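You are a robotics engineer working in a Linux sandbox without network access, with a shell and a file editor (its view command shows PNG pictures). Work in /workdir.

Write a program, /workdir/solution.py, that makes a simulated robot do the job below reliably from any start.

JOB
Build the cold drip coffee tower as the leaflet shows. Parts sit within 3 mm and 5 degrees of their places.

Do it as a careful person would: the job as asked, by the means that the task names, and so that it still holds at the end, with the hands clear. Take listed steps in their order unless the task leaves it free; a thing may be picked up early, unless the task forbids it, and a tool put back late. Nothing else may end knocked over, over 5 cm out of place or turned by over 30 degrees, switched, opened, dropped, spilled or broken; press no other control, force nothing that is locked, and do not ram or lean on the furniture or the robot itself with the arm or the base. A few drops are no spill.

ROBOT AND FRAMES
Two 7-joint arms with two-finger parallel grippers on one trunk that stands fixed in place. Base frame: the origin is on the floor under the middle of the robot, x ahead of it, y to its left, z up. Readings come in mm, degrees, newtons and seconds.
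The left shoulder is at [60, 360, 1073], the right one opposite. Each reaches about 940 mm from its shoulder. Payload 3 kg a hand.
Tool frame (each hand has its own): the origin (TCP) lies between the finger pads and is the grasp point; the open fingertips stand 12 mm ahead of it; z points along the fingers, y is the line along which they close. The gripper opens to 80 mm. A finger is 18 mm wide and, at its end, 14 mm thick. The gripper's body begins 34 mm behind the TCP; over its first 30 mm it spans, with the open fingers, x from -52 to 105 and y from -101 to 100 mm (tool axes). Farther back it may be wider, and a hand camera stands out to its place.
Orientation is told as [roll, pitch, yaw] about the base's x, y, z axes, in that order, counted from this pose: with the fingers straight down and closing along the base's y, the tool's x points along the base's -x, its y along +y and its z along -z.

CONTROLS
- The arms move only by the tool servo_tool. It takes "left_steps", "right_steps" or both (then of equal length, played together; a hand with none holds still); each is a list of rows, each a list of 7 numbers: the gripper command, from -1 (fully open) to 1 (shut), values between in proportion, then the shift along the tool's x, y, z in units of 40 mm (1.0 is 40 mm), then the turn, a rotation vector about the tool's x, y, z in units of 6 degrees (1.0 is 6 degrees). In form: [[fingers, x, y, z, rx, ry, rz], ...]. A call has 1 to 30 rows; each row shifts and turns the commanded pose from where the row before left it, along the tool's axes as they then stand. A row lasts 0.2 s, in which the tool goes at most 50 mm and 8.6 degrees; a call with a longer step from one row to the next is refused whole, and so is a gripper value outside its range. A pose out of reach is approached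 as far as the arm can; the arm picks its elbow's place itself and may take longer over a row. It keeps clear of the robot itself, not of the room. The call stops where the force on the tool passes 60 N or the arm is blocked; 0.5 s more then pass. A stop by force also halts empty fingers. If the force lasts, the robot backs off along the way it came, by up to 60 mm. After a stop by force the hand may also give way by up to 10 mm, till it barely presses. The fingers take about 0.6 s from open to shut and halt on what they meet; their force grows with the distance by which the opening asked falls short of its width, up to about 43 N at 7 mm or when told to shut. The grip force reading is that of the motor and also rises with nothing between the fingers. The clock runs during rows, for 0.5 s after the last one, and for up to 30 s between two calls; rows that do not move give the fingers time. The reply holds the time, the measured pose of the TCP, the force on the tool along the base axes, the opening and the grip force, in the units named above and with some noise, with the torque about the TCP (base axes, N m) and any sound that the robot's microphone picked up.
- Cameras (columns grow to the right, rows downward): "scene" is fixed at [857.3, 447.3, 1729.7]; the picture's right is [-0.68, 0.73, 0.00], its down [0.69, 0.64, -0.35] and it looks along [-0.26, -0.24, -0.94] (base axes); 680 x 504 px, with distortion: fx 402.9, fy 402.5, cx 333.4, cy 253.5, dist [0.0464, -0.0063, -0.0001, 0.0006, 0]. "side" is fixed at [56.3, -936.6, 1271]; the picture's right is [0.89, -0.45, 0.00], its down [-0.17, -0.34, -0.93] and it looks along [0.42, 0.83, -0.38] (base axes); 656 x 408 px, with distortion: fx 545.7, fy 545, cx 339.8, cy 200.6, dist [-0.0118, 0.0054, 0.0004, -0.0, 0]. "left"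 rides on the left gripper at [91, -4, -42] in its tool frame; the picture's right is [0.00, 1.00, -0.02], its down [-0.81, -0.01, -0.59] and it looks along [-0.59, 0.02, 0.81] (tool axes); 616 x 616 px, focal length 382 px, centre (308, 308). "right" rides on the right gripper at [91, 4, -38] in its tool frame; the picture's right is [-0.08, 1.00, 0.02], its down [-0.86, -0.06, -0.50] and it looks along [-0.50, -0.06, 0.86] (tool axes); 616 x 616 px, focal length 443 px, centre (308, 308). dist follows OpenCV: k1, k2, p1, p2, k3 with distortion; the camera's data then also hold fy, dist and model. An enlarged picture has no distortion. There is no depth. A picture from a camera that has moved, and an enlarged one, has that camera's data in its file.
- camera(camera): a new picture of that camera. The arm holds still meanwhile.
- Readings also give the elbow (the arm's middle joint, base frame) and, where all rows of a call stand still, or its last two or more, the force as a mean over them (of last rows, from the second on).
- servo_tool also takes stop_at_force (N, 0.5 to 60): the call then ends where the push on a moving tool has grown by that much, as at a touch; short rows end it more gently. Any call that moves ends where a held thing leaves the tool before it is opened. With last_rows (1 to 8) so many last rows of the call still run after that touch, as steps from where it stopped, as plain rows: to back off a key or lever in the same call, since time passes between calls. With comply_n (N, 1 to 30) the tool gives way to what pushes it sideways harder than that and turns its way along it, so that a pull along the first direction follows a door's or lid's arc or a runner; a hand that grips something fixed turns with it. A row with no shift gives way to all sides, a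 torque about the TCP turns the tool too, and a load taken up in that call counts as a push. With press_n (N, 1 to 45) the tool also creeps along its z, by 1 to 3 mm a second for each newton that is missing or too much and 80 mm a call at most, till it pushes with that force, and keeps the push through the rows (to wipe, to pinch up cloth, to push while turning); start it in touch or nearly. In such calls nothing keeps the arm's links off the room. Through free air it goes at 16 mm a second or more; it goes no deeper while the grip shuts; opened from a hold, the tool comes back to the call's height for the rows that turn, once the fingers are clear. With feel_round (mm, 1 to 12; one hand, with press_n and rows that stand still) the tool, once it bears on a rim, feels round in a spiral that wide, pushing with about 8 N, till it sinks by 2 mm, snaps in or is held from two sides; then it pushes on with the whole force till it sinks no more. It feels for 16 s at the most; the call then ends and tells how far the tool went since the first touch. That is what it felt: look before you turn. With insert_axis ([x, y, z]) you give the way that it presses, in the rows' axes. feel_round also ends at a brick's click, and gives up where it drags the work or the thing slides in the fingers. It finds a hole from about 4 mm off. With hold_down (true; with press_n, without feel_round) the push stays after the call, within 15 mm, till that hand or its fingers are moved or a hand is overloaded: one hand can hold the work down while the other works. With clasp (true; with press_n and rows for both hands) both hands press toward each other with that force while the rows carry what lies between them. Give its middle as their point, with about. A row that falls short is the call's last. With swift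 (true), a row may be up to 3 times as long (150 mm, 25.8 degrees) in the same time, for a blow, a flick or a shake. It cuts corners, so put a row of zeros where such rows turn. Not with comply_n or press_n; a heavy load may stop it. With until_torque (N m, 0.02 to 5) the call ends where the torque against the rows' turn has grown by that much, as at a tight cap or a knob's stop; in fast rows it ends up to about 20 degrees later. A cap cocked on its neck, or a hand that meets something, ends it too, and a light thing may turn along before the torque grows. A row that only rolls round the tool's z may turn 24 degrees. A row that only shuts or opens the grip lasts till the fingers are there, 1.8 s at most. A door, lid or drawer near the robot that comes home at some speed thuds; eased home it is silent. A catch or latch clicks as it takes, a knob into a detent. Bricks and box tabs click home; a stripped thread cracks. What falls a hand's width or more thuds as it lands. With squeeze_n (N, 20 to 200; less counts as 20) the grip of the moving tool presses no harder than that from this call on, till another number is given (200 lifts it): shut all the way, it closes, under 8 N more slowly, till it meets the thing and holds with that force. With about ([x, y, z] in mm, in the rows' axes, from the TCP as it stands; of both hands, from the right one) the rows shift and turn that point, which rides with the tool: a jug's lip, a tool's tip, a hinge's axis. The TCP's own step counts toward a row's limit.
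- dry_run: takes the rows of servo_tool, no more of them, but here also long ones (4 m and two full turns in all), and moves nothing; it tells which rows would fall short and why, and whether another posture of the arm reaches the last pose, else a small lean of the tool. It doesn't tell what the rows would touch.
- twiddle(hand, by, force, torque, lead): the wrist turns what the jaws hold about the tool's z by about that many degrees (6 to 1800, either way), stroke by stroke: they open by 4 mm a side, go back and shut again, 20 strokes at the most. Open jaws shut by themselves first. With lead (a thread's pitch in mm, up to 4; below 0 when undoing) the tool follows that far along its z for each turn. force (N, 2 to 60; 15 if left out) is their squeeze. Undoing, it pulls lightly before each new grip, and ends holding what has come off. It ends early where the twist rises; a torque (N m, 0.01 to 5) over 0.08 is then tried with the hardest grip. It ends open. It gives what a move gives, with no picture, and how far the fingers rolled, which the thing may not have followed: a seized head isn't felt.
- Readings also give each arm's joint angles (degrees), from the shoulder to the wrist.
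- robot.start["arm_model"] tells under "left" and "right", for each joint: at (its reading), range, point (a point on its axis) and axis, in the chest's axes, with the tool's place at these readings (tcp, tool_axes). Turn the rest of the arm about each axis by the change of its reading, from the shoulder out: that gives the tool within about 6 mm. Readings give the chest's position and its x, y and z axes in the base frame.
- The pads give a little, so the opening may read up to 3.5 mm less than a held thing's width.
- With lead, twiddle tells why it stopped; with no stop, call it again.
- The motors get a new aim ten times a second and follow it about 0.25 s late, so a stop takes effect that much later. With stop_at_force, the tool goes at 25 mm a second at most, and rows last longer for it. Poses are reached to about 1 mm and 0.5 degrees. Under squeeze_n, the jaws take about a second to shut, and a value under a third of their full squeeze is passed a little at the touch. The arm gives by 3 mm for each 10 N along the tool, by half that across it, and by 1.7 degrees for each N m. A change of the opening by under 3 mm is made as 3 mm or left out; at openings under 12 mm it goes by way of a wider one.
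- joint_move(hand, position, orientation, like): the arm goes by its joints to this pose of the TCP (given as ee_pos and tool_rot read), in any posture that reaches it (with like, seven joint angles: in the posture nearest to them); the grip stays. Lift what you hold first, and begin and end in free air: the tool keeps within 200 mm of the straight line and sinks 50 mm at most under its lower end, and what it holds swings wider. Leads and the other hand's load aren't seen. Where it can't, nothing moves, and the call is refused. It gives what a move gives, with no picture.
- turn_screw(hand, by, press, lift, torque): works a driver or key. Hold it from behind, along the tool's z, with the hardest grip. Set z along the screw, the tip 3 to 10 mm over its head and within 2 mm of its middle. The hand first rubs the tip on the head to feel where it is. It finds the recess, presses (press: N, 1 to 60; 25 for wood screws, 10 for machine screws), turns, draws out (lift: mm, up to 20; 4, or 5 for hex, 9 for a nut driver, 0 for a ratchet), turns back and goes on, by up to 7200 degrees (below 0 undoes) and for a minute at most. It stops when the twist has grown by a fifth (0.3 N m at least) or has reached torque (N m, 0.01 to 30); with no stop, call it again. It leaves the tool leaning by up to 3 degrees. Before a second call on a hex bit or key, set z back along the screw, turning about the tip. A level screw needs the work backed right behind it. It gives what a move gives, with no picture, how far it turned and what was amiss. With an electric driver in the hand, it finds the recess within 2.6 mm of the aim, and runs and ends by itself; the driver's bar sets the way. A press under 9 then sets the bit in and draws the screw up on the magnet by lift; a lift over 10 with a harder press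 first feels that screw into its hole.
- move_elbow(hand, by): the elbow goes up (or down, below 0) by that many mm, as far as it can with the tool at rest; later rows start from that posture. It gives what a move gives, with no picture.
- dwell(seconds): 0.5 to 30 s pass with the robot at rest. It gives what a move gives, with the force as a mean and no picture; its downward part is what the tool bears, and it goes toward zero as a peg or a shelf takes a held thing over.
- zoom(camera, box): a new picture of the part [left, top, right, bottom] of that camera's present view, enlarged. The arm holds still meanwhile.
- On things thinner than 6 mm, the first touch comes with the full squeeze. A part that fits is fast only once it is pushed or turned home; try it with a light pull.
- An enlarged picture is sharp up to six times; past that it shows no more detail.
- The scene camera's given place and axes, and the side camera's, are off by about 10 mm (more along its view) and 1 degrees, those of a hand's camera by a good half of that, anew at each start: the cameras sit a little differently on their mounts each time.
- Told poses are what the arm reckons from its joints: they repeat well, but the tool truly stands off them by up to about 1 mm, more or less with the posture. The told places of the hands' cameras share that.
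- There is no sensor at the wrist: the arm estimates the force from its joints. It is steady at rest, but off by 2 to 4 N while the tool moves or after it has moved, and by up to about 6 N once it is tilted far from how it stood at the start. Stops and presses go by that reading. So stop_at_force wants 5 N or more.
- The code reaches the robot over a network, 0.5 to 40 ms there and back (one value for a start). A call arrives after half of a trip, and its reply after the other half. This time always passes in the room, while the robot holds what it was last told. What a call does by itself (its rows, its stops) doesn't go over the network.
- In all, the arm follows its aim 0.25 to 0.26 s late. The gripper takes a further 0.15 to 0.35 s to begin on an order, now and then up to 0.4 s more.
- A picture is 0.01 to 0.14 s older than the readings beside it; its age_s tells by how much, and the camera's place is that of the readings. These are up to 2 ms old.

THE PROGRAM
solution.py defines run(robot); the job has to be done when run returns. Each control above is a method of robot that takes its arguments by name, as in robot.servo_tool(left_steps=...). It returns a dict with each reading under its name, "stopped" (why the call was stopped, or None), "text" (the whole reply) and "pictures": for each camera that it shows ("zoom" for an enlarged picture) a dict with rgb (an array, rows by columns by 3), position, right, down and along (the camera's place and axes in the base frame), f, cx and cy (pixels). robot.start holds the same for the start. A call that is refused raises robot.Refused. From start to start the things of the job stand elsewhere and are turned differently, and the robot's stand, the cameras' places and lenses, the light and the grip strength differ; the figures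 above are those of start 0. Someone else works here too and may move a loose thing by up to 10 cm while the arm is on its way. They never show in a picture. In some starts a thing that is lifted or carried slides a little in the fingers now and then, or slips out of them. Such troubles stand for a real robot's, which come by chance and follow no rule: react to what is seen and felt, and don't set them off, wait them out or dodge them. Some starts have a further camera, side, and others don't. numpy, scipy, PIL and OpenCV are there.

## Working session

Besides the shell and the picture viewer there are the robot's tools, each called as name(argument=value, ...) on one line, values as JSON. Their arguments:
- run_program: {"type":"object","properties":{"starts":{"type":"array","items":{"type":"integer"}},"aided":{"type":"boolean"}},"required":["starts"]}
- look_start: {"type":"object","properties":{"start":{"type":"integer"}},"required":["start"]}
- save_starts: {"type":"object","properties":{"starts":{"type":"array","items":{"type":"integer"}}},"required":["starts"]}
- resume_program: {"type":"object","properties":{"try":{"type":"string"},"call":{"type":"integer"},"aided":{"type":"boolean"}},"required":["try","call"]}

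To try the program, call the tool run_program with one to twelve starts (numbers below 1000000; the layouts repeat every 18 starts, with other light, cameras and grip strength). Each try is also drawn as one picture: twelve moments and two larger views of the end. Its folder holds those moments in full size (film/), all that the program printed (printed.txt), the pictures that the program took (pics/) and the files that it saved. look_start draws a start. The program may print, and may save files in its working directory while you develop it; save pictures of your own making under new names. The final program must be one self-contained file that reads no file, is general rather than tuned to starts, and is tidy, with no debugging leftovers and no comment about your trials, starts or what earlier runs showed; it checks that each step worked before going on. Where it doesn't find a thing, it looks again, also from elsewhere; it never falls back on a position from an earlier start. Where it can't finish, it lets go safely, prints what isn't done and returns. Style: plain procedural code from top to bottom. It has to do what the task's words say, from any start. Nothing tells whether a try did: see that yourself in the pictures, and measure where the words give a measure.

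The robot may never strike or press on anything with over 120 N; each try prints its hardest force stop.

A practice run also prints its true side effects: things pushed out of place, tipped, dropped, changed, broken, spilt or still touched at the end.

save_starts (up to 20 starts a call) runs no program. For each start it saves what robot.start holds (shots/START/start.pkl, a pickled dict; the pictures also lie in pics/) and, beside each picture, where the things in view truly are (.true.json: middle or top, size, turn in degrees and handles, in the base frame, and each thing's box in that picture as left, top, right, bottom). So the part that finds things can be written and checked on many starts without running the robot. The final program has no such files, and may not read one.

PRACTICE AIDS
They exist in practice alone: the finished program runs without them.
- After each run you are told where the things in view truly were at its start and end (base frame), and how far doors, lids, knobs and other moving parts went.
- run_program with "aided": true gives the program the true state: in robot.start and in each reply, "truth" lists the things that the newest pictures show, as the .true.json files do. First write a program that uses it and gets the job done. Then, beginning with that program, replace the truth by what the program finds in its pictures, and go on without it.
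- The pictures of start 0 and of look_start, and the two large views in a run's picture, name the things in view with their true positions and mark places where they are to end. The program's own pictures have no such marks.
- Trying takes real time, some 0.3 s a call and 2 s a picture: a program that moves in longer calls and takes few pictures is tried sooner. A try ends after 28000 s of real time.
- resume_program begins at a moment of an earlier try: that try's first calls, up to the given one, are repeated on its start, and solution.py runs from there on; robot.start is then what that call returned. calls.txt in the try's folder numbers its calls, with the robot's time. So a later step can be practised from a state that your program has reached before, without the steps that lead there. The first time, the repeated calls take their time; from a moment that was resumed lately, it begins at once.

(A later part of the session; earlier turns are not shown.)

```bash
cd /workdir && for d in runs/02[789]_start*; do w=$(grep -o "wide [0-9.]*" $d/dev.txt); [ -n "$w" ] && echo ${d#runs/} $w $(grep -v "swing\|fit#" $d/dev.txt | awk '/^PLACE carafe/{printf "%s %s %s ",$3,$4,$6} /grip carafe/{g=$3"/"$4} /before release carafe/{f=1} f&&/opening/{printf "%s>%s ",g,$4} f&&/let_go/{sub(/.*left/,""); sub(/\] [0-9.]* dF/,"]"); printf "%s", $0} /after release carafe/{f=0; sub(/.*tilt., /,""); sub(/,.*/,""); print "tilt",$0}'); done | sort -k3,3n | sed 's/\[ /[/g'
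```

```text
027_start63 wide 0.852 r[8,0,72 t90 w41]9.1 41.4/41.8>43.0 [0.6 -0.1 0.3] [-1.1 0.1 0.2] w 43.0 [-0.7 0.8 -0.5] [2.2 1.9 0.3] w 43.0 tilt 0
027_start45 wide 0.853 r[8,0,72 t90 w41]9.4 r[6,0,86 t90 w41]13.4 41.5/41.4>43.2 [-0.1 -0.2 0.4] [0.5 0.3 -1.3] w 43.2 [0.9 -0.4 -0.4] [1.3 1.5 0.7] w 43.2 tilt 0
029_start99 wide 0.855 r[8,0,72 t90 w41]8.9 41.5/41.5>44.6 [0.3 -0.2 -0.2] [0.5 -0.1 -0.6] w 44.6 [-0.2 0.1 -0.4] [1.4 0.3 0.7] w 44.6 tilt 0
029_start102 wide 0.876 l[7,0,71 t60 w42]5.6 42.6/42.0>45.0 [0.2 0.1 0.1] [1.5 0.5 -0.7] w 45.0 [-0.2 0.3 -0.2] [-0.7 -1. -0.1] w 45.0 tilt 0
027_start30 wide 0.878 l[7,0,71 t60 w42]5.5 42.7/41.1>44.0 [0.1 -0.3 -0.2] [0.9 -0.4 0.4] w 44.0 [0.5 -0. 0.7] [0.9 1.6 -0.3] w 44.0 tilt 0
027_start48 wide 0.878 l[7,0,72 t60 w42]5.5 42.7/42.2>44.8 [0. -0.4 -0.2] [3. 0.4 -1. ] w 45.2 [-1.1 0.5 0.7] [-1.2 1.2 -1.9] w 44.8 tilt 0
028_start66 wide 0.879 l[7,0,71 t60 w42]5.5 42.7/41.2>44.2 [-1. -0.1 -0.4] [1.8 2.8 2.1] w 44.0 [1.9 0.4 1. ] [-1.9 -3.2 -1.7] w 44.2 tilt 0
027_start64 wide 0.894 r[7,0,79 t60 w43]6.4 43.5/42.7>45.1 [0.8 0.2 -0.6] [-0.8 -0.2 0.5] w 45.1 [-0.6 0.1 0.3] [1.9 -0.9 0.2] w 45.1 tilt 0
029_start109 wide 0.895 l[5,0,74 t60 w43]4.8 43.5/41.8>44.9 [0.2 -0.2 0.1] [-1.2 0.8 0.1] w 44.9 [-0.5 0.2 -0.8] [2.5 -1. 0. ] w 44.9 tilt 0
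029_start91 wide 0.895 l[5,0,74 t60 w43]4.9 43.5/42.3>45.2 [0.1 0.5 -0.8] [0.3 0.1 0.1] w 45.2 [0. -0.1 0.3] [-1.1 0.7 0.1] w 45.2 tilt 0
027_start55 wide 0.896 l[5,0,74 t60 w43]4.7 43.6/42.4>45.3 [0.1 -0.2 0.3] [-0.3 2.5 -0.2] w 45.3 [-0.1 0.1 -0.1] [0. 1.7 0.5] w 45.3 tilt 0
029_start100 wide 0.896 r[7,0,79 t60 w43]6.4 43.5/42.5>46.1 [0.2 0.1 0. ] [1.6 1.1 1.8] w 46.4 [-0.1 0.5 0.1] [-1.3 -1.4 -1.5] w 46.4 tilt 0
027_start37 wide 0.897 l[5,0,74 t60 w43]4.6 43.6/42.4>45.2 [-0.1 -0.4 -0.5] [-0.7 -0.9 -0.2] w 45.2 [0.2 -0.5 1.1] [-0.3 0.1 -2.1] w 45.2 tilt 0
027_start65 wide 0.897 l[5,0,74 t60 w43]4.8 43.6/43.0>45.8 [0.7 -0.4 0.3] [1.8 -0.5 -2.4] w 45.8 [-0.3 0.2 -0.1] [0. 0.2 0.3] w 45.8 tilt 0
029_start101 wide 0.898 l[5,0,74 t60 w43]4.7 43.6/44.2>47.1 [0.6 -0.1 -0.1] [-0.6 -3.3 0.8] w 46.9 [-0.8 -0.5 -0.1] [1.8 3.1 -1.3] w 47.1 tilt 1
028_start54 wide 0.916 l[7,0,76 t60 w44]4.8 44.5/43.7>46.7 [0.9 0.5 -0.3] [0.2 -1.4 -1.2] w 46.7 [-0.9 -0.1 0.7] [2.7 1.6 -0.2] w 46.7 tilt 0
027_start68 wide 0.940 l[5,0,72 t60 w45]3.8 45.7/44.3>47.9 [-0.8 -0. 0.5] [-1.6 -2.7 1.1] w 47.9 [0.6 0.3 -0.6] [-0.7 0.8 -1.8] w 48.2 tilt 0
029_start104 wide 0.940 l[5,0,72 t60 w45]3.8 45.7/44.3>47.3 [0.1 0.1 -0.5] [2.1 0.4 -1. ] w 47.3 [0.6 0.3 0.2] [0.1 0.4 -1.2] w 47.3 tilt 0
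028_start88 wide 0.990 l[2,0,87 t75 w48]3.1 48.1/46.4>49.3 [0.5 -0.4 0.2] [-0.3 -0.7 0.4] w 49.3 [0.3 0. -0.1] [0.3 -1. -1.3] w 49.3 tilt 0
028_start87 wide 0.996 l[-4,0,84 t45 w48]4.1 48.4/47.2>50.2 [-0.1 0.5 0.6] [-1.5 1.2 0.7] w 50.2 [-0.2 0.1 -0.5] [1.8 -1.3 -2. ] w 50.2 tilt 0
029_start107 wide 1.004 r[-7,0,91 t45 w48]3.4 48.8/46.8>50.8 [-0.7 -0.7 0.4] [-0.6 0.2 -0.3] w 50.8 [-0.6 0.2 -0.7] [-0.1 -0.5 -0.2] w 50.8 tilt 0
027_start53 wide 1.005 r[7,0,91 t45 w48]3.6 48.9/47.4>50.0 [-0.4 -0. 1.5] [0.2 0.7 1.6] w 50.3 [0.1 0.2 -0.2] [-1.2 0.2 -2.1] w 50.0 tilt 0
028_start78 wide 1.007 l[-4,0,84 t45 w48]2.9 49.0/49.2>52.0 [-0.2 0.1 3. ] [0.3 -0.9 3.5] w 52.0 [0.6 -0.8 -0. ] [-0.2 0.4 -1.9] w 52.0 tilt 0
029_start114 wide 1.015 l[-4,0,84 t45 w49]3.0 49.3/48.5>52.5 [0. 0. -0.1] [0.2 -0.5 -0.2] w 52.5 [0.2 0.1 -1. ] [0.3 0.5 -0.9] w 52.5 tilt 0
028_start79 wide 1.037 r[0,0,83 t0 w50]2.7 50.4/48.8>51.8 [-0.1 -0.2 -0.2] [0.5 -0.3 0.4] w 51.8 [0.1 -0.2 -0.1] [-0.8 -0.6 -2. ] w 51.8 tilt 0
029_start111 wide 1.061 r[5,0,86 t75 w51]3.3 51.6/50.8>54.0 [-0.5 0.7 2.3] [0.9 0.7 2.2] w 54.4 [0.2 0.6 1. ] [0.1 -0.3 -1.3] w 54.0 tilt 9
028_start75 wide 1.063 r[5,0,86 t75 w51]3.3 51.7/51.3>54.2 [-0.6 0.5 -0.4] [1.3 -0.3 1. ] w 54.2 [0.8 0.3 1.4] [-0.5 1. -2.2] w 54.2 tilt 0
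028_start80 wide 1.064 r[7,0,81 t45 w51]3.1 51.7/50.7>53.8 [0.3 0.4 2.5] [-0.5 -0.5 0.2] w 53.8 [0.6 -0.4 0. ] [0.5 0.7 -1.7] w 53.8 tilt 0
028_start85 wide 1.086 r[7,0,84 t75 w52]3.2 52.8/52.4>55.6 [0.6 -0.1 -0.7] [-1.3 1.6 -0.6] w 55.6 [0.5 0.3 1.2] [0.1 -1. -0.1] w 55.6 tilt 0
028_start77 wide 1.101 l[7,0,88 t75 w53]4.9 53.5/54.1>55.8 [0.3 0.3 -0. ] [-0.7 -1.9 -0.8] w 55.8 [-0.6 -0.2 -0.3] [1. -0.7 0.3] w 55.8 tilt 0
029_start112 wide 1.106 l[0,0,85 t0 w53]2.3 53.7/53.8>57.1 [-0. -0.1 0.4] [-0.3 0. -0.1] w 57.1 [0.2 -0.5 0.6] [-0.3 0.3 0.6] w 57.1 tilt 0
028_start76 wide 1.107 l[0,0,85 t0 w53]2.3 53.8/52.8>55.1 [0.3 -0. 0.3] [0.2 1.1 -0.2] w 55.1 [0.4 -0.5 0.2] [0.7 0.9 -1. ] w 55.1 tilt 0
029_start92 wide 1.114 l[0,0,77 t0 w54]2.3 54.1/54.1>58.0 [-0.2 -0.3 0.1] [0.4 -0.2 -0.6] w 58.0 [0.1 -0.5 0.5] [0. -0.9 -1.5] w 58.0 tilt 0
028_start74 wide 1.116 l[0,0,77 t0 w54]2.3 54.2/52.8>55.7 [-0.6 0.3 -0.4] [-0.4 -2.1 -0.7] w 55.7 [-0.4 0.4 -0.5] [0.9 1.2 1. ] w 55.7 tilt 0
```

```bash
cd /workdir && wc -l src/*.py && cat src/8_job.py
```

```text
   231 src/1_shapes.py
   212 src/2_vision.py
   249 src/3_survey.py
   303 src/4_arms.py
   329 src/5_plan.py
   129 src/6_moves.py
   235 src/7_sight.py
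   296 src/8_job.py
   113 src/dev.py
    43 src/x_base.py
    19 src/x_feel.py
    33 src/x_kin.py
    17 src/x_ref.py
    12 src/x_wr.py
  2221 total
# ---------------------------------------------------------------------------------------------
# The job
# ---------------------------------------------------------------------------------------------

# Offsets at which a close fit is tried, and how many setbacks are borne.
PECKS = [(0, 0), (0, 0), (1.5, 1), (-1.5, 1), (0, -2), (-3, -1), (3, -1), (0, 3.5)]
PATIENCE = 12
AWKWARD = 12


def grip(name, move):
    """Close on a part, and tell from the opening whether it is held."""
    set_opening(move.hand, 0)
    if not -4.5 < W.reply[move.hand + "_gripper_width"] - move.grasp.width < (1.2 if name == "carafe" else 3.5):
        set_opening(move.hand, open_for([move.grasp])[0])
        return False
    W.held[move.hand] = SimpleNamespace(**vars(move.grasp), name=name, hand=move.hand)
    return True


def let_go(hand, lift, back):
    """Open just enough to free the part, least of all between the uprights or in a narrow glass, and draw back."""
    name, tool = W.held.pop(hand).name, tool_now(hand)
    spare = {"carafe": np.interp(W.wide, (0.95, 1.1), (3.3, 4.5)),
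             "shower screen": np.interp(W.wide, (0.85, 0.95), (3.8, 7))}.get(name, 6)
    set_opening(hand, W.reply[hand + "_gripper_width"] + spare)
    if name == "carafe":
        # Should the fingers rub on the uprights, sliding down as well as back leaves the tower in its place.
        glide(hand, raised(tool, 5 * tool[2, 2] - 3, 5), 1)
    glide(hand, raised(tool, lift, back), 6)


def pick(name, move):
    """Take a part, looking at it twice on the way in, and lift it unless it is on the tower."""
    hand, item, in_tower = move.hand, W.items[name], on_tower(name)
    leaning = abs(lean(item.pose) - np.array(RESTS[item.kind])).min() > 0.5
    spread = [2, 2, 0.6, leaning, leaning, 2 * (20 < lean(item.pose) < 160 or not item.solids[0].round)]
    set_opening(hand, open_for([move.grasp], 5 if in_tower else 8)[0])
    travel(hand, move.angles)
    command("dwell", seconds=0.5)
    start = tool_now(hand)
    for station, step in (((3, 25) if in_tower else NEAR, 5), ((0, 0), 2)):
        seen = any(refit([look(camera, ball(item)[0], ball(item)[1] + 30)], name, spread, beyond=doubt)
                   for camera, doubt in ((hand, 0), (other(hand), 5), ("scene", 8)))
        target = raised(W.items[name].pose @ move.turn @ move.grasp.pose, *station)
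        if not seen or misfit(name, item.pose)[0] > 10 or glide(hand, target, step, force=6):
            glide(hand, start, 6)
            raise Setback(f"the {name} is not where it was")
    if not grip(name, move):
        glide(hand, start, 6)
        raise Setback(f"the fingers missed the {name}")
    if not in_tower:
        glide(hand, raised(tool_now(hand), 50), 4)


def hand_over(name, move):
    taker, giver = move.hand, other(move.hand)
    travel(giver, move.offer)
    command("dwell", seconds=0.5)
    sight_held(giver)
    set_opening(taker, open_for([move.grasp], 12)[0])
    travel(taker, move.angles)
    command("dwell", seconds=0.5)
    refit([look(taker)], name, [2, 2, 2, 0.5, 0.5, 0.5], tool_now(taker))
    target = W.items[name].pose @ move.turn @ move.grasp.pose
    glide(taker, raised(target, 0, 35), 5, force=7)
    if glide(taker, target, 3, force=7) or not grip(name, move):
        glide(taker, raised(target, 0, 60))
        raise Setback(f"the other hand missed the {name}")
    let_go(giver, 0, 60)
    travel(giver, W.post[giver])


def sight_held(hand):
    """Measure how a part sits in the fingers. Where it has slid far, the way ahead has to be planned anew."""
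    name = W.held[hand].name
    before = W.items[name]
    views = [look(camera, ball(before)[0], ball(before)[1] + 40) for camera in (hand, other(hand), "scene")]
    refit(views, name, PLAY, tool_now(hand))
    if max(misfit(name, before.pose)) > 6:
        raise Setback(f"the {name} has slid in the fingers")


def line_up(name, move, offset):
    """Bring a held part to an offset from its seat, looking and correcting until it is there."""
    for _ in range(4):
        sight_joint(name, move.hand)
        goal = seat_of(name) @ shift(*offset) @ move.turn
        if max(misfit(name, tool_now(move.hand) @ inverse(move.grasp.pose))) > 7:
            raise Setback(f"the {name} has slid in the fingers")
        if max(misfit(name, goal)) < 3:
            return settle(move.hand, goal @ W.held[move.hand].pose)
        glide(move.hand, goal @ W.held[move.hand].pose, 5, force=8)
    raise Setback(f"the {name} does not come over its seat")


def is_past(name, gate):
    return over_seat(name) < max(gate - 7, 0.62 * gate)


def enter(name, move, gate):
    """Ease a held part into a close fit. Where it lands on the rim, feel for the way in, or else begin anew."""
    hand = move.hand
    for x, y in PECKS:
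        line_up(name, move, (x, y, gate + 3.5))
        above = tool_now(hand)
        if not glide(hand, raised(above, -12), 0.5, force=7) or is_past(name, gate):
            return
        rim = over_seat(name)
        feel_down(hand)
        if is_past(name, gate) or (gate < 10 and over_seat(name) < rim - 2.5):
            return correct(W.built, shift(*(W.items[name].pose - seat_of(name))[:2, 3]))
        glide(hand, raised(tool_now(hand), gate + 4 - over_seat(name)), 3)
    raise Setback(f"the {name} does not go into its seat")


def insert(name, move):
    """Lower a held part through its close fits until the seat bears it, and see that it is there."""
    hand = move.hand
    for gate in W.tall * np.array(STEPS[W.items[name].kind].gates):
        if not is_past(name, gate):
            enter(name, move, gate)
    for _ in range(3):
        seated = raised(tool_now(hand), -over_seat(name))
        if over_seat(name) > 1.5 and (over_seat(name) < 4 or not glide(hand, raised(seated, 3), 3, force=7)):
            glide(hand, raised(seated, -6), 0.5, force=5)
        sight_joint(name, hand)
        note("before release", name, move)
        if over_seat(name) < 3.3:
            return
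        settle(hand, shift(z=over_seat(name) + 1.5) @ seat_of(name) @ move.turn @ W.held[hand].pose)
    raise Setback(f"the {name} sticks above its seat")


def place(name, move):
    hand = move.hand
    if not on_tower(name):
        travel(hand, move.angles)
        command("dwell", seconds=0.5)
    try:
        insert(name, move)
    except Setback:
        if hand in W.held:
            glide(hand, raised(tool_now(hand), max(hover_height(W.items[name].kind) - over_seat(name), 0)), 4, force=12)
        glide(hand, raised(tool_now(hand), 25, 80), 5, force=12)
        raise
    let_go(hand, *AWAY)
    sight_joint(name, hand)
    note("after release", name, move)
    distance, angle = misfit(name, seat_of(name) @ move.turn)
    if distance > 3.5 or angle > 4:
        raise Setback(f"the {name} sits askew")


def lay_down(name, move, spot):
    hand = move.hand
    travel(hand, move.angles)
    command("dwell", seconds=0.5)
    sight_held(hand)
    target = spot @ move.turn @ W.held[hand].pose
    if glide(hand, raised(target, 30), 5, force=7) or glide(hand, raised(target, 6), 3, force=7):
        glide(hand, raised(tool_now(hand), 50))
        raise Setback(f"there is no room to put the {name} down")
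    glide(hand, raised(target, -6), 0.5, force=5)
    let_go(hand, 25, 50)
    W.items[name] = moved(W.items[name], spot)


def fetch(name, way):
    """Get a part into the hand and the grasp in which it is to be placed."""
    W.at_hand = name
    if not way:
        raise Setback(f"no free way was found for the {name}")
    W.tried += way
    travel(other(way[0].hand), W.post[other(way[0].hand)])
    if not W.held:
        pick(name, way[0])
    for move in way[1:-1]:
        hand_over(name, move)


def relay(name, cost):
    """Move a part that is awkward to install from where it is to a better spot. Tells whether it did."""
    spot, way = plan_relay(name, cost) if cost > AWKWARD else (None, ())
    if way:
        fetch(name, way)
        lay_down(name, way[-1], spot)
        W.tried = []
    return bool(way)


def put_aside():
    """Put whatever is held down on a free spot."""
    for name in {hold.name for hold in W.held.values()}:
        if not relay(name, np.inf):
            raise Setback(f"no spot was found for the {name}")


def install(name):
    if any(hold.name != name for hold in W.held.values()):
        put_aside()
    if W.held or not is_seated(name):
        way, cost = plan(name)
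        if relay(name, cost):
            way, cost = plan(name)
        fetch(name, way)
        place(name, way[-1])
    W.items[name] = moved(W.items[name], seat_of(name))
    W.built.append(name)
    W.tried = []


def make_way(name):
    """Move a part early if it will be awkward to take once the tower has grown."""
    put_aside()
    relay(name, np.mean([cost_in_turn(name, shift(x, y) @ W.items[name].pose) for x, y in ((3, 0), (-2, 3), (-2, -3))]))


def is_seated(name):
    distance, angle = misfit(name, seat_of(name))
    return distance < 3 and angle < 4


def take_stock():
    """See where the tower is and that its parts are in place, and find again a part that got away."""
    missed = sight_tower()
    if "base" in missed:
        search("base")
        missed = sight_tower()
    if not W.held and W.at_hand not in W.built:
        missed.append(W.at_hand)
    for name in sorted(set(missed) - {"base"}, key=ORDER.index):
        search(name)
        if name in W.built and not is_seated(name):
            W.built.remove(name)


def still_to_do():
    return [name for name in ORDER if name not in W.built]


def build(doubtful):
    """Install the parts in the leaflet's order, taking stock after each setback and at the end."""
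    waiting = ORDER[2:]
    for attempt in range(PATIENCE):
        try:
            while doubtful:
                search(doubtful.pop(0))
            if not W.sides:
                order_uprights()
            if attempt:
                take_stock()
            if not still_to_do():
                return
            while waiting:
                make_way(waiting[0])
                del waiting[0]
            for name in still_to_do():
                install(name)
        except (Setback, W.robot.Refused) as setback:
            print("Setback:", setback)


def withdraw():
    """Put down whatever is still held, and take the hands clear."""
    try:
        put_aside()
    except Setback:
        for hand in list(W.held):
            glide(hand, raised(tool_now(hand), W.table - tool_now(hand)[2, 3]), 3, force=6)
            let_go(hand, 25, 50)
    stand_back()


def begin(robot):
    vars(W).clear()
    W.robot, W.reply, W.random, W.lens = robot, robot.start, np.random.default_rng(0), robot.start["pictures"]
    W.arms, W.told_mount, W.post, W.post_aim = {}, {}, {}, {}
    W.items, W.sides, W.held, W.tried, W.built, W.at_hand = {}, {}, {}, [], ["base"], "base"
    W.grip, W.trim = {hand: -1.0 for hand in HANDS}, {hand: np.zeros(13) for hand in HANDS}
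    W.scene, W.table = camera_pose(W.lens["scene"]), 0.0
    for hand in HANDS:
        learn_arm(hand, robot.start)
        W.told_mount[hand] = inverse(tool_now(hand)) @ camera_pose(W.lens[hand])


def run(robot):
    begin(robot)
    try:
        build(survey())
        withdraw()
    except (Setback, robot.Refused) as setback:
        print("Setback:", setback)
    print("Not done: " + ", ".join(still_to_do()) if still_to_do() else "The tower is built.")
```

```bash
cd /workdir && cat src/5_plan.py
```

```text
# ---------------------------------------------------------------------------------------------
# Choosing hands and grasps
# ---------------------------------------------------------------------------------------------

# In the leaflet's order: the height of each part's seat over the table, the heights over that seat
# at which it enters a close fit, and the parts that it fits into.
STEPS = {
    "upright": SimpleNamespace(height=7.6, gates=[20.4], mates=["base"]),
    "carafe": SimpleNamespace(height=23.6, gates=[5], mates=["base", "upright"]),
    "pale shelf": SimpleNamespace(height=122.3, gates=[116.3, 96.3], mates=["upright"]),
    "grounds glass": SimpleNamespace(height=124.3, gates=[12], mates=["pale shelf"]),
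    "shower screen": SimpleNamespace(height=166.3, gates=[20], mates=["grounds glass", "pale shelf"]),
    "dark shelf": SimpleNamespace(height=218.5, gates=[20], mates=["upright"]),
    "water tank": SimpleNamespace(height=220.5, gates=[12], mates=["dark shelf"]),
    "drip valve": SimpleNamespace(height=212.5, gates=[96, 16], mates=["water tank", "dark shelf"]),
    "tank lid": SimpleNamespace(height=301.5, gates=[39, 7], mates=["drip valve", "water tank", "dark shelf"]),
}

UPRIGHTS = ["first upright", "second upright"]
ORDER = UPRIGHTS + list(STEPS)[1:]

# How far the tool is lifted and drawn back just before a grasp, and after letting go.
NEAR, AWAY = (18, 8), (10, 80)

SLANTS, TILTS = range(-45, 46, 15), range(-90, 91, 15)


def grasp(place, width, tilt, cost=0.0):
    """A grasp with the pads' middle at a place in the part's frame, closing along its y and tilted about it."""
    return SimpleNamespace(pose=place @ DOWN @ turn(y=tilt) @ shift(z=-3), width=width, cost=cost)


def pad_drop(tilt):
    """How far the lowest corner of a tilted pad lies under its middle."""
    return 9 * np.cos(np.radians(tilt)) + 8.75 * abs(np.sin(np.radians(tilt)))


def lying_grasps(holds):
    """Across a slim part as it lies on the table. A hold is its place, width, height over the table and cost."""
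    return [grasp(shift(z=z * W.tall) @ turn(y=90) @ shift(z=pad_drop(tilt) + 1.2 - height * W.wide) @ turn(z=yaw),
                  width * W.wide, tilt, cost + (tilt / 50) ** 2)
            for z, width, height, cost in holds for yaw in (0, 180) for tilt in SLANTS]


def upright_grasps():
    """Across an upright, or by its faces."""
    across = lying_grasps(((65, 60, 6, 0.4), (95, 60, 6, 0), (135, 34, 6, 1), (195, 34, 6, 3)))
    return across + [grasp(shift(z=z * W.tall) @ turn(z=90), 12 * W.wide, tilt, cost)
                     for z, cost in ((100, 0), (145, 0.5), (205, 1)) for tilt in TILTS[::2]]


def shelf_grasps(kind):
    """Across a shelf, from its hole to an end or a side, or by its faces."""
    hole, grasps = SHAPES[kind][0].holes[-1].a * W.wide, []
    for tilt in SLANTS:
        height, cost = pad_drop(tilt) + 1.2, (tilt / 50) ** 2
        grasps += [grasp(shift(x * W.wide, 0, height), 60 * W.wide, tilt, cost + abs(x) / 50) for x in (-68, -35, 0, 35, 68)]
        inner = np.sqrt(hole ** 2 - (8.75 / np.cos(np.radians(tilt))) ** 2)
        grasps += [grasp(turn(z=yaw) @ shift(0, side * (outer + inner) / 2, height), outer - inner, tilt, cost + 2.5)
                   for yaw, outer in ((90, 80 * W.wide), (0, 30 * W.wide)) for side in (-1, 1)]
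    faces = ((73, 0, -30), (73, 0, 0), (73, 0, 30), (73, 23, 45), (-73, 23, 135),
             *itertools.product((-33, 33), (21,), (60, 90, 120)))
    return grasps + [grasp(shift(x * W.wide, y * W.wide, 7 * W.tall) @ turn(z=yaw) @ turn(y=90) @ turn(z=roll),
                           14 * W.tall, 0) for x, y, yaw in faces for roll in (-90, 90)]


def round_grasps(kind):
    """Across a round part, from above or from the side."""
    if kind == "shower screen":
        return [grasp(shift(z=20.3 * W.tall + pad_drop(tilt) - abs(tilt) / 30), 7 * W.wide, tilt, (tilt / 30) ** 2)
                for tilt in TILTS]
    if kind == "tank lid":
        return [grasp(shift(z=7.5 * W.tall + pad_drop(tilt)), 62 * W.wide, tilt, (tilt / 70) ** 2) for tilt in TILTS]
    holds = {"carafe": [(30, 60, 0.5)], "grounds glass": [(52, 54, 0), (24, 54, 0.5)],
             "water tank": [(76, 62, 0), (40, 62, 0.5)], "drip valve": [(118, 12, 0), (65, 6, 0.5)]}[kind]
    grasps = [grasp(shift(z=z * W.tall), width * W.wide, tilt, cost) for z, width, cost in holds for tilt in TILTS]
    if kind == "carafe":
        # By the neck, clear of the shoulder. Only the fingers' thin ends may fit between the uprights.
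        grasps += [grasp(shift(short * np.sign(tilt), 0, 67 * W.tall + pad_drop(tilt)), 48.6 * W.wide, tilt, short / 6)
                   for tilt in TILTS for short in (0, 2.5, 5) if abs(tilt) > 40 or not short]
    return grasps + lying_grasps(((118, 12, 6.2, 1), (70, 6, 7.8, 1.5)) if kind == "drip valve" else ())


def overturned_grasps(kind):
    """Across a round part from below, for one that has fallen over."""
    z, width = {"carafe": (14, 60), "grounds glass": (21, 54), "shower screen": (1.5, 45), "water tank": (21, 62),
                "drip valve": (16, 10), "tank lid": (7.5, 62)}[kind]
    return [grasp(shift(z=z * W.tall), width * W.wide, 180 + tilt, 1) for tilt in TILTS]


def grasps_of(item):
    """The grasps in which the open hand clears the part itself."""
    grasps = (upright_grasps() if item.kind == "upright" else
              shelf_grasps(item.kind) if item.kind.endswith("shelf") else round_grasps(item.kind))
    if item.solids[0].round and lean(item.pose) > 60:
        grasps += overturned_grasps(item.kind)
    spheres = np.hstack(hand_spheres("left", np.array([option.pose for option in grasps]), open_for(grasps)))
    clear = gaps(spheres, [moved(item, np.eye(4))]) > 1.5
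    return [option for option, free in zip(grasps, clear) if free and option.width < 76]


def symmetries(kind, step=15):
    """The turns that leave a part as it is."""
    return np.array([turn(z=yaw) for yaw in range(0, 360, step if SHAPES[kind][0].round else 180)])


def open_for(grasps, spare=8):
    return np.array([min(max(option.width, 8) + spare, 80) for option in grasps])


def raised(poses, height, back=0.0):
    """Tool poses lifted and drawn back along the tool."""
    return shift(z=height) @ poses @ shift(z=-back)


def seat_of(name):
    return W.items["base"].pose @ shift(W.sides.get(name, 0) * SLOT * W.wide, 0, STEPS[W.items[name].kind].height * W.tall)


def over_seat(name):
    return W.items[name].pose[2, 3] - seat_of(name)[2, 3]


def on_tower(name):
    """Whether a part is somewhere on the way down into its seat."""
    off = inverse(seat_of(name)) @ W.items[name].pose
    return length(off[:2, 3]) < 12 and -5 < off[2, 3] < hover_height(W.items[name].kind) and lean(off) < 20


def kit_without(*names):
    return [item for name, item in W.items.items() if name not in names]


def surroundings(*names):
    return kit_without(*names) + W.fixtures


def obstacles_for(hand, name):
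    """What is in a hand's way while it handles a part and the other hand watches."""
    angles = W.post[other(hand)]
    return surroundings(name) + robot_things(other(hand), tool_at(other(hand), angles), angles, 80)


def best_turns(hand, grasps, turns, costs, ends):
    """For each grasp, the cheapest of its symmetric turns."""
    best = costs.reshape(len(grasps), -1).argmin(axis=1)
    return [SimpleNamespace(hand=hand, grasp=option, turn=turns[k], cost=costs[row * len(turns) + k] + option.cost / 2,
                            angles=ends[row * len(turns) + k]) for row, (option, k) in enumerate(zip(grasps, best))]


def pick_options(hand, name, grasps, places):
    """For each grasp, the best way to take a part with it, on the way to the posture in which it is placed."""
    item = W.items[name]
    turns = symmetries(item.kind)
    tools = np.concatenate([item.pose @ turns @ option.pose for option in grasps])
    stations = ((0, 0), (3, 25), AWAY) if on_tower(name) else ((0, 0), (50, 0), NEAR, (45, 35))
    paths = np.stack([raised(tools, *station) for station in stations], axis=1)
    costs, ends = judge_paths(hand, paths, np.repeat(open_for(grasps), len(turns)), obstacles_for(hand, name))
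    onward = np.repeat([move.angles if np.isfinite(move.cost) else EASY_POSTURE for move in places], len(turns), axis=0)
    return best_turns(hand, grasps, turns, costs + (span(ends, onward) / 120) ** 2, ends)


def hover_height(kind):
    return STEPS[kind].gates[0] * W.tall + 6


def crowding(tools, widths):
    """The cost of the fingers' thick backs coming close to the uprights, which have a little play in their slots."""
    back = np.array([(x, min(18.1 - 0.36 * z, 26.3), z, 0) for x in (-10, 10) for z in range(-34, 11)])
    spheres = np.hstack([carried(tools @ [turn(z=yaw) @ shift(y=width / 2) for width in widths], back) for yaw in (0, 180)])
    gap = gaps(spheres, [W.items[name] for name in UPRIGHTS])
    return np.where(gap < -2, np.inf, 12 * np.maximum(-gap, 0) ** 2)


def place_options(hand, name, grasps, spot):
    """For each grasp, the best way to put a part into its seat, or down on a spot of the table if one is given."""
    item = W.items[name]
    turns = symmetries(item.kind)
    seat, hover = (seat_of(name), hover_height(item.kind)) if spot is None else (spot, 20)
    tools = np.concatenate([seat @ turns @ option.pose for option in grasps])
    stations = (0, 0), (3, 25), AWAY, (hover / 2, 0), (hover, 0), (hover + 10, 30), (hover + 25, 80)
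    paths = np.stack([raised(tools, *station) for station in stations], axis=1)
    openings = np.repeat(open_for(grasps, -2 if name == "carafe" else 3), len(turns))
    costs, ends = judge_paths(hand, paths, openings, obstacles_for(hand, name))
    live, spheres = np.flatnonzero(np.isfinite(costs)), spheres_in([moved(item, seat)])
    for station in (-2, -1) if len(live) else ():
        load = carried(paths[live, station] @ inverse(tools[live]), spheres)
        costs[live] += tightness(gaps(load, surroundings(name)), 4) / 2
    if name == "carafe" and len(live):
        costs[live] += crowding(tools[live], openings[live] + 2)
    return best_turns(hand, grasps, turns, costs, ends)


def cheapest(options, count):
    return sorted((option for option in options if np.isfinite(option.cost)), key=lambda option: option.cost)[:count]


def pairings(kind, giver, given, grasps):
    """For each grasp, its cheapest turn in which the other hand can take the part from the giver."""
    turns, taker = symmetries(kind, 45), other(giver)
    tools = np.concatenate([inverse(given.pose) @ turns @ option.pose for option in grasps])
    opening, openings = open_for([given])[0], np.repeat(open_for(grasps), len(turns))
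    in_the_way = wrist_things(giver) + finger_things(-1, opening) + finger_things(1, opening)
    gap = np.min([gaps(np.hstack(hand_spheres(taker, poses, openings)), in_the_way)
                  for poses in (tools, tools @ shift(z=-40), shift(z=40) @ tools)], axis=0)
    costs = 2 * tightness(gap, 4) + 4 * np.maximum(tools[:, 2, 2], 0) ** 2
    return best_turns(taker, grasps, turns, costs, tools)


def meeting(name, giver, given, taken):
    """Where in the air two hands best meet with these grasps: the giver's and the taker's postures and the cost."""
    item, taker, count = W.items[name], other(giver), 300
    level = item.solids[0].round and lean(item.pose) < 30
    rotations = Rotation.from_quat(W.random.normal(size=(count, 4)) * ((0, 0, 1, 1) if level else 1))
    places = W.random.uniform((450, -200, W.table + 110), (760, 260, W.table + 400), (3 * count, 3))
    places = places[np.argsort(peril(places) + W.random.uniform(0, 2.5, 3 * count))[:count]]
    poses = np.array([frame(rotation, place) for rotation, place in zip(rotations.as_matrix(), places)])
    poses = poses @ shift(*-ball(moved(item, np.eye(4)))[0])
    offers, takes = poses @ given.pose, poses @ taken.turn @ taken.grasp.pose
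    opening = np.full(count, 80.0)
    giving = judge_paths(giver, np.stack([offers @ shift(z=-60), offers], axis=1), opening, surroundings(name))
    taking = judge_paths(taker, np.stack([takes, takes @ shift(z=-60)], axis=1), opening, surroundings(name))
    load = carried(poses, spheres_in([moved(item, np.eye(4))]))
    room = np.minimum(gaps(load, surroundings(name)), heights(load))
    found, costs = [], giving[0] + taking[0] + 2 * peril(places) + 2 * tightness(room, 15)
    for k in np.argsort(costs)[:5]:
        cost = costs[k]
        for first, second, angles, across in ((giver, taker, giving[1][k], taking[1][k]),
                                              (taker, giver, taking[1][k], giving[1][k])):
            body = robot_things(first, (offers if first == giver else takes)[k], angles, 80)
            cost += 2 * tightness(gaps(arm_spheres(second, across[None]), body), 15)[0]
        found.append(SimpleNamespace(**{**vars(taken), "cost": cost / 2, "offer": giving[1][k], "angles": taking[1][k]}))
    return min(found, key=lambda option: option.cost)


def letdowns(move):
    """How often this hand and much the same grasp have been tried in vain in the present step."""
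    return sum(tried.hand == move.hand and length((tried.grasp.pose - move.grasp.pose) @ (0, 0, -30, 1)) < 12
               for tried in W.tried)


def plan(name, spot=None):
    """The cheapest way to get a part to its seat or a spot, as a pick, any handovers and the placing, and its cost."""
    item = W.items[name]
    grasps = grasps_of(item)
    picks, places, ways = {}, {}, []
    for hand in HANDS:
        own = [W.held[hand]] if hand in W.held else []
        places[hand] = place_options(hand, name, own + grasps, spot)
        picks[hand] = ([SimpleNamespace(hand=hand, grasp=option, cost=0.0) for option in own] if W.held else
                       pick_options(hand, name, grasps, places[hand]))
        ways += zip(picks[hand], places[hand])

    def total(way):
        return sum(move.cost + 0.4 * letdowns(move) for move in way) + 1.5 * (len(way) - 2) if way else np.inf

    best = min(ways, key=total)
    if on_tower(name) and not W.held:
        return ((best[0], best[0]) if np.isfinite(total(best)) else ()), 0.0
    for handovers in (1, 2):
        if total(best) < 3 + 3 * handovers:
            break
        ways = []
        for hand in HANDS:
            ends = cheapest(places[other(hand) if handovers == 1 else hand], 14 if handovers == 1 else 4)
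            backward = [pairings(item.kind, hand, end.grasp, grasps) for end in ends if handovers == 2]
            for pick in cheapest(picks[hand], 12 // handovers if ends else 0):
                if handovers == 1:
                    passes = pairings(item.kind, hand, pick.grasp, [end.grasp for end in ends])
                    ways += [(pick, taken, end) for taken, end in zip(passes, ends)]
                    continue
                passes = pairings(item.kind, hand, pick.grasp, grasps)
                ways += [(pick, taken, SimpleNamespace(hand=hand, grasp=end.grasp, turn=inverse(back.turn), cost=back.cost), end)
                         for end, backs in zip(ends, backward) for taken, back in zip(passes, backs)]
        for way in sorted(ways, key=total)[:6]:
            if total(way) + handovers < total(best):
                met = [meeting(name, before.hand, before.grasp, taken) for before, taken in zip(way, way[1:-1])]
                for move, taken in zip(met, way[1:]):
                    move.cost += taken.cost
                best = min(best, (way[0], *met, way[-1]), key=total)
    return (best if np.isfinite(total(best)) else ()), total(best)


def cost_in_turn(name, pose):
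    """What it will cost to install a part from a pose, once the parts before it are in place."""
    items, held = W.items, W.held
    W.items = {**items, **{key: moved(items[key], seat_of(key)) for key in ORDER[:ORDER.index(name)]}}
    W.items[name], W.held = moved(items[name], pose), {}
    cost = plan(name)[1]
    W.items, W.held = items, held
    return cost


def free_spots(name):
    """Poses in which a part could rest on the table, the roomiest first."""
    item = resting(W.items[name].kind, RESTS[W.items[name].kind][0])
    poses = np.array([shift(*cell) @ turn(z=W.random.uniform(0, 360)) @ item.pose
                      for cell in W.random.choice(FLOOR_PLAN[W.inward > 30], 500)])
    spheres = carried(poses, spheres_in([moved(item, np.eye(4))]))
    room = np.minimum(gaps(spheres, surroundings(name)), (on_floor_plan(W.inward, spheres) - spheres[..., 3]).min(axis=1))
    spots = []
    for k in np.argsort(-room):
        if room[k] > 12 and all(length(poses[k, :3, 3] - spot[:3, 3]) > 40 for spot in spots):
            spots.append(poses[k])
    return spots[:14]


def plan_relay(name, cost):
    """A spot on the table by way of which a part is installed for less than this cost, and the way there."""
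    best = None, ()
    for onward, spot in sorted(((cost_in_turn(name, spot), spot) for spot in free_spots(name)), key=lambda pair: pair[0]):
        if onward + 4 < cost:
            way, there = plan(name, spot)
            if there + onward + 3 < cost:
                cost, best = there + onward + 3, (spot, way)
    return best


def order_uprights():
    """Name the uprights, and give them their slots, in the order that is easiest."""
    lying, choices = [W.items[name] for name in UPRIGHTS], []
    for pair, side in itertools.product((lying, lying[::-1]), (-1, 1)):
        W.items.update(zip(UPRIGHTS, pair))
        W.sides = dict(zip(UPRIGHTS, (side, -side)))
        choices.append((sum(min(cost_in_turn(name, W.items[name].pose), 30) for name in UPRIGHTS), pair, W.sides))
    _, pair, W.sides = min(choices, key=lambda choice: choice[0])
    W.items.update(zip(UPRIGHTS, pair))
```

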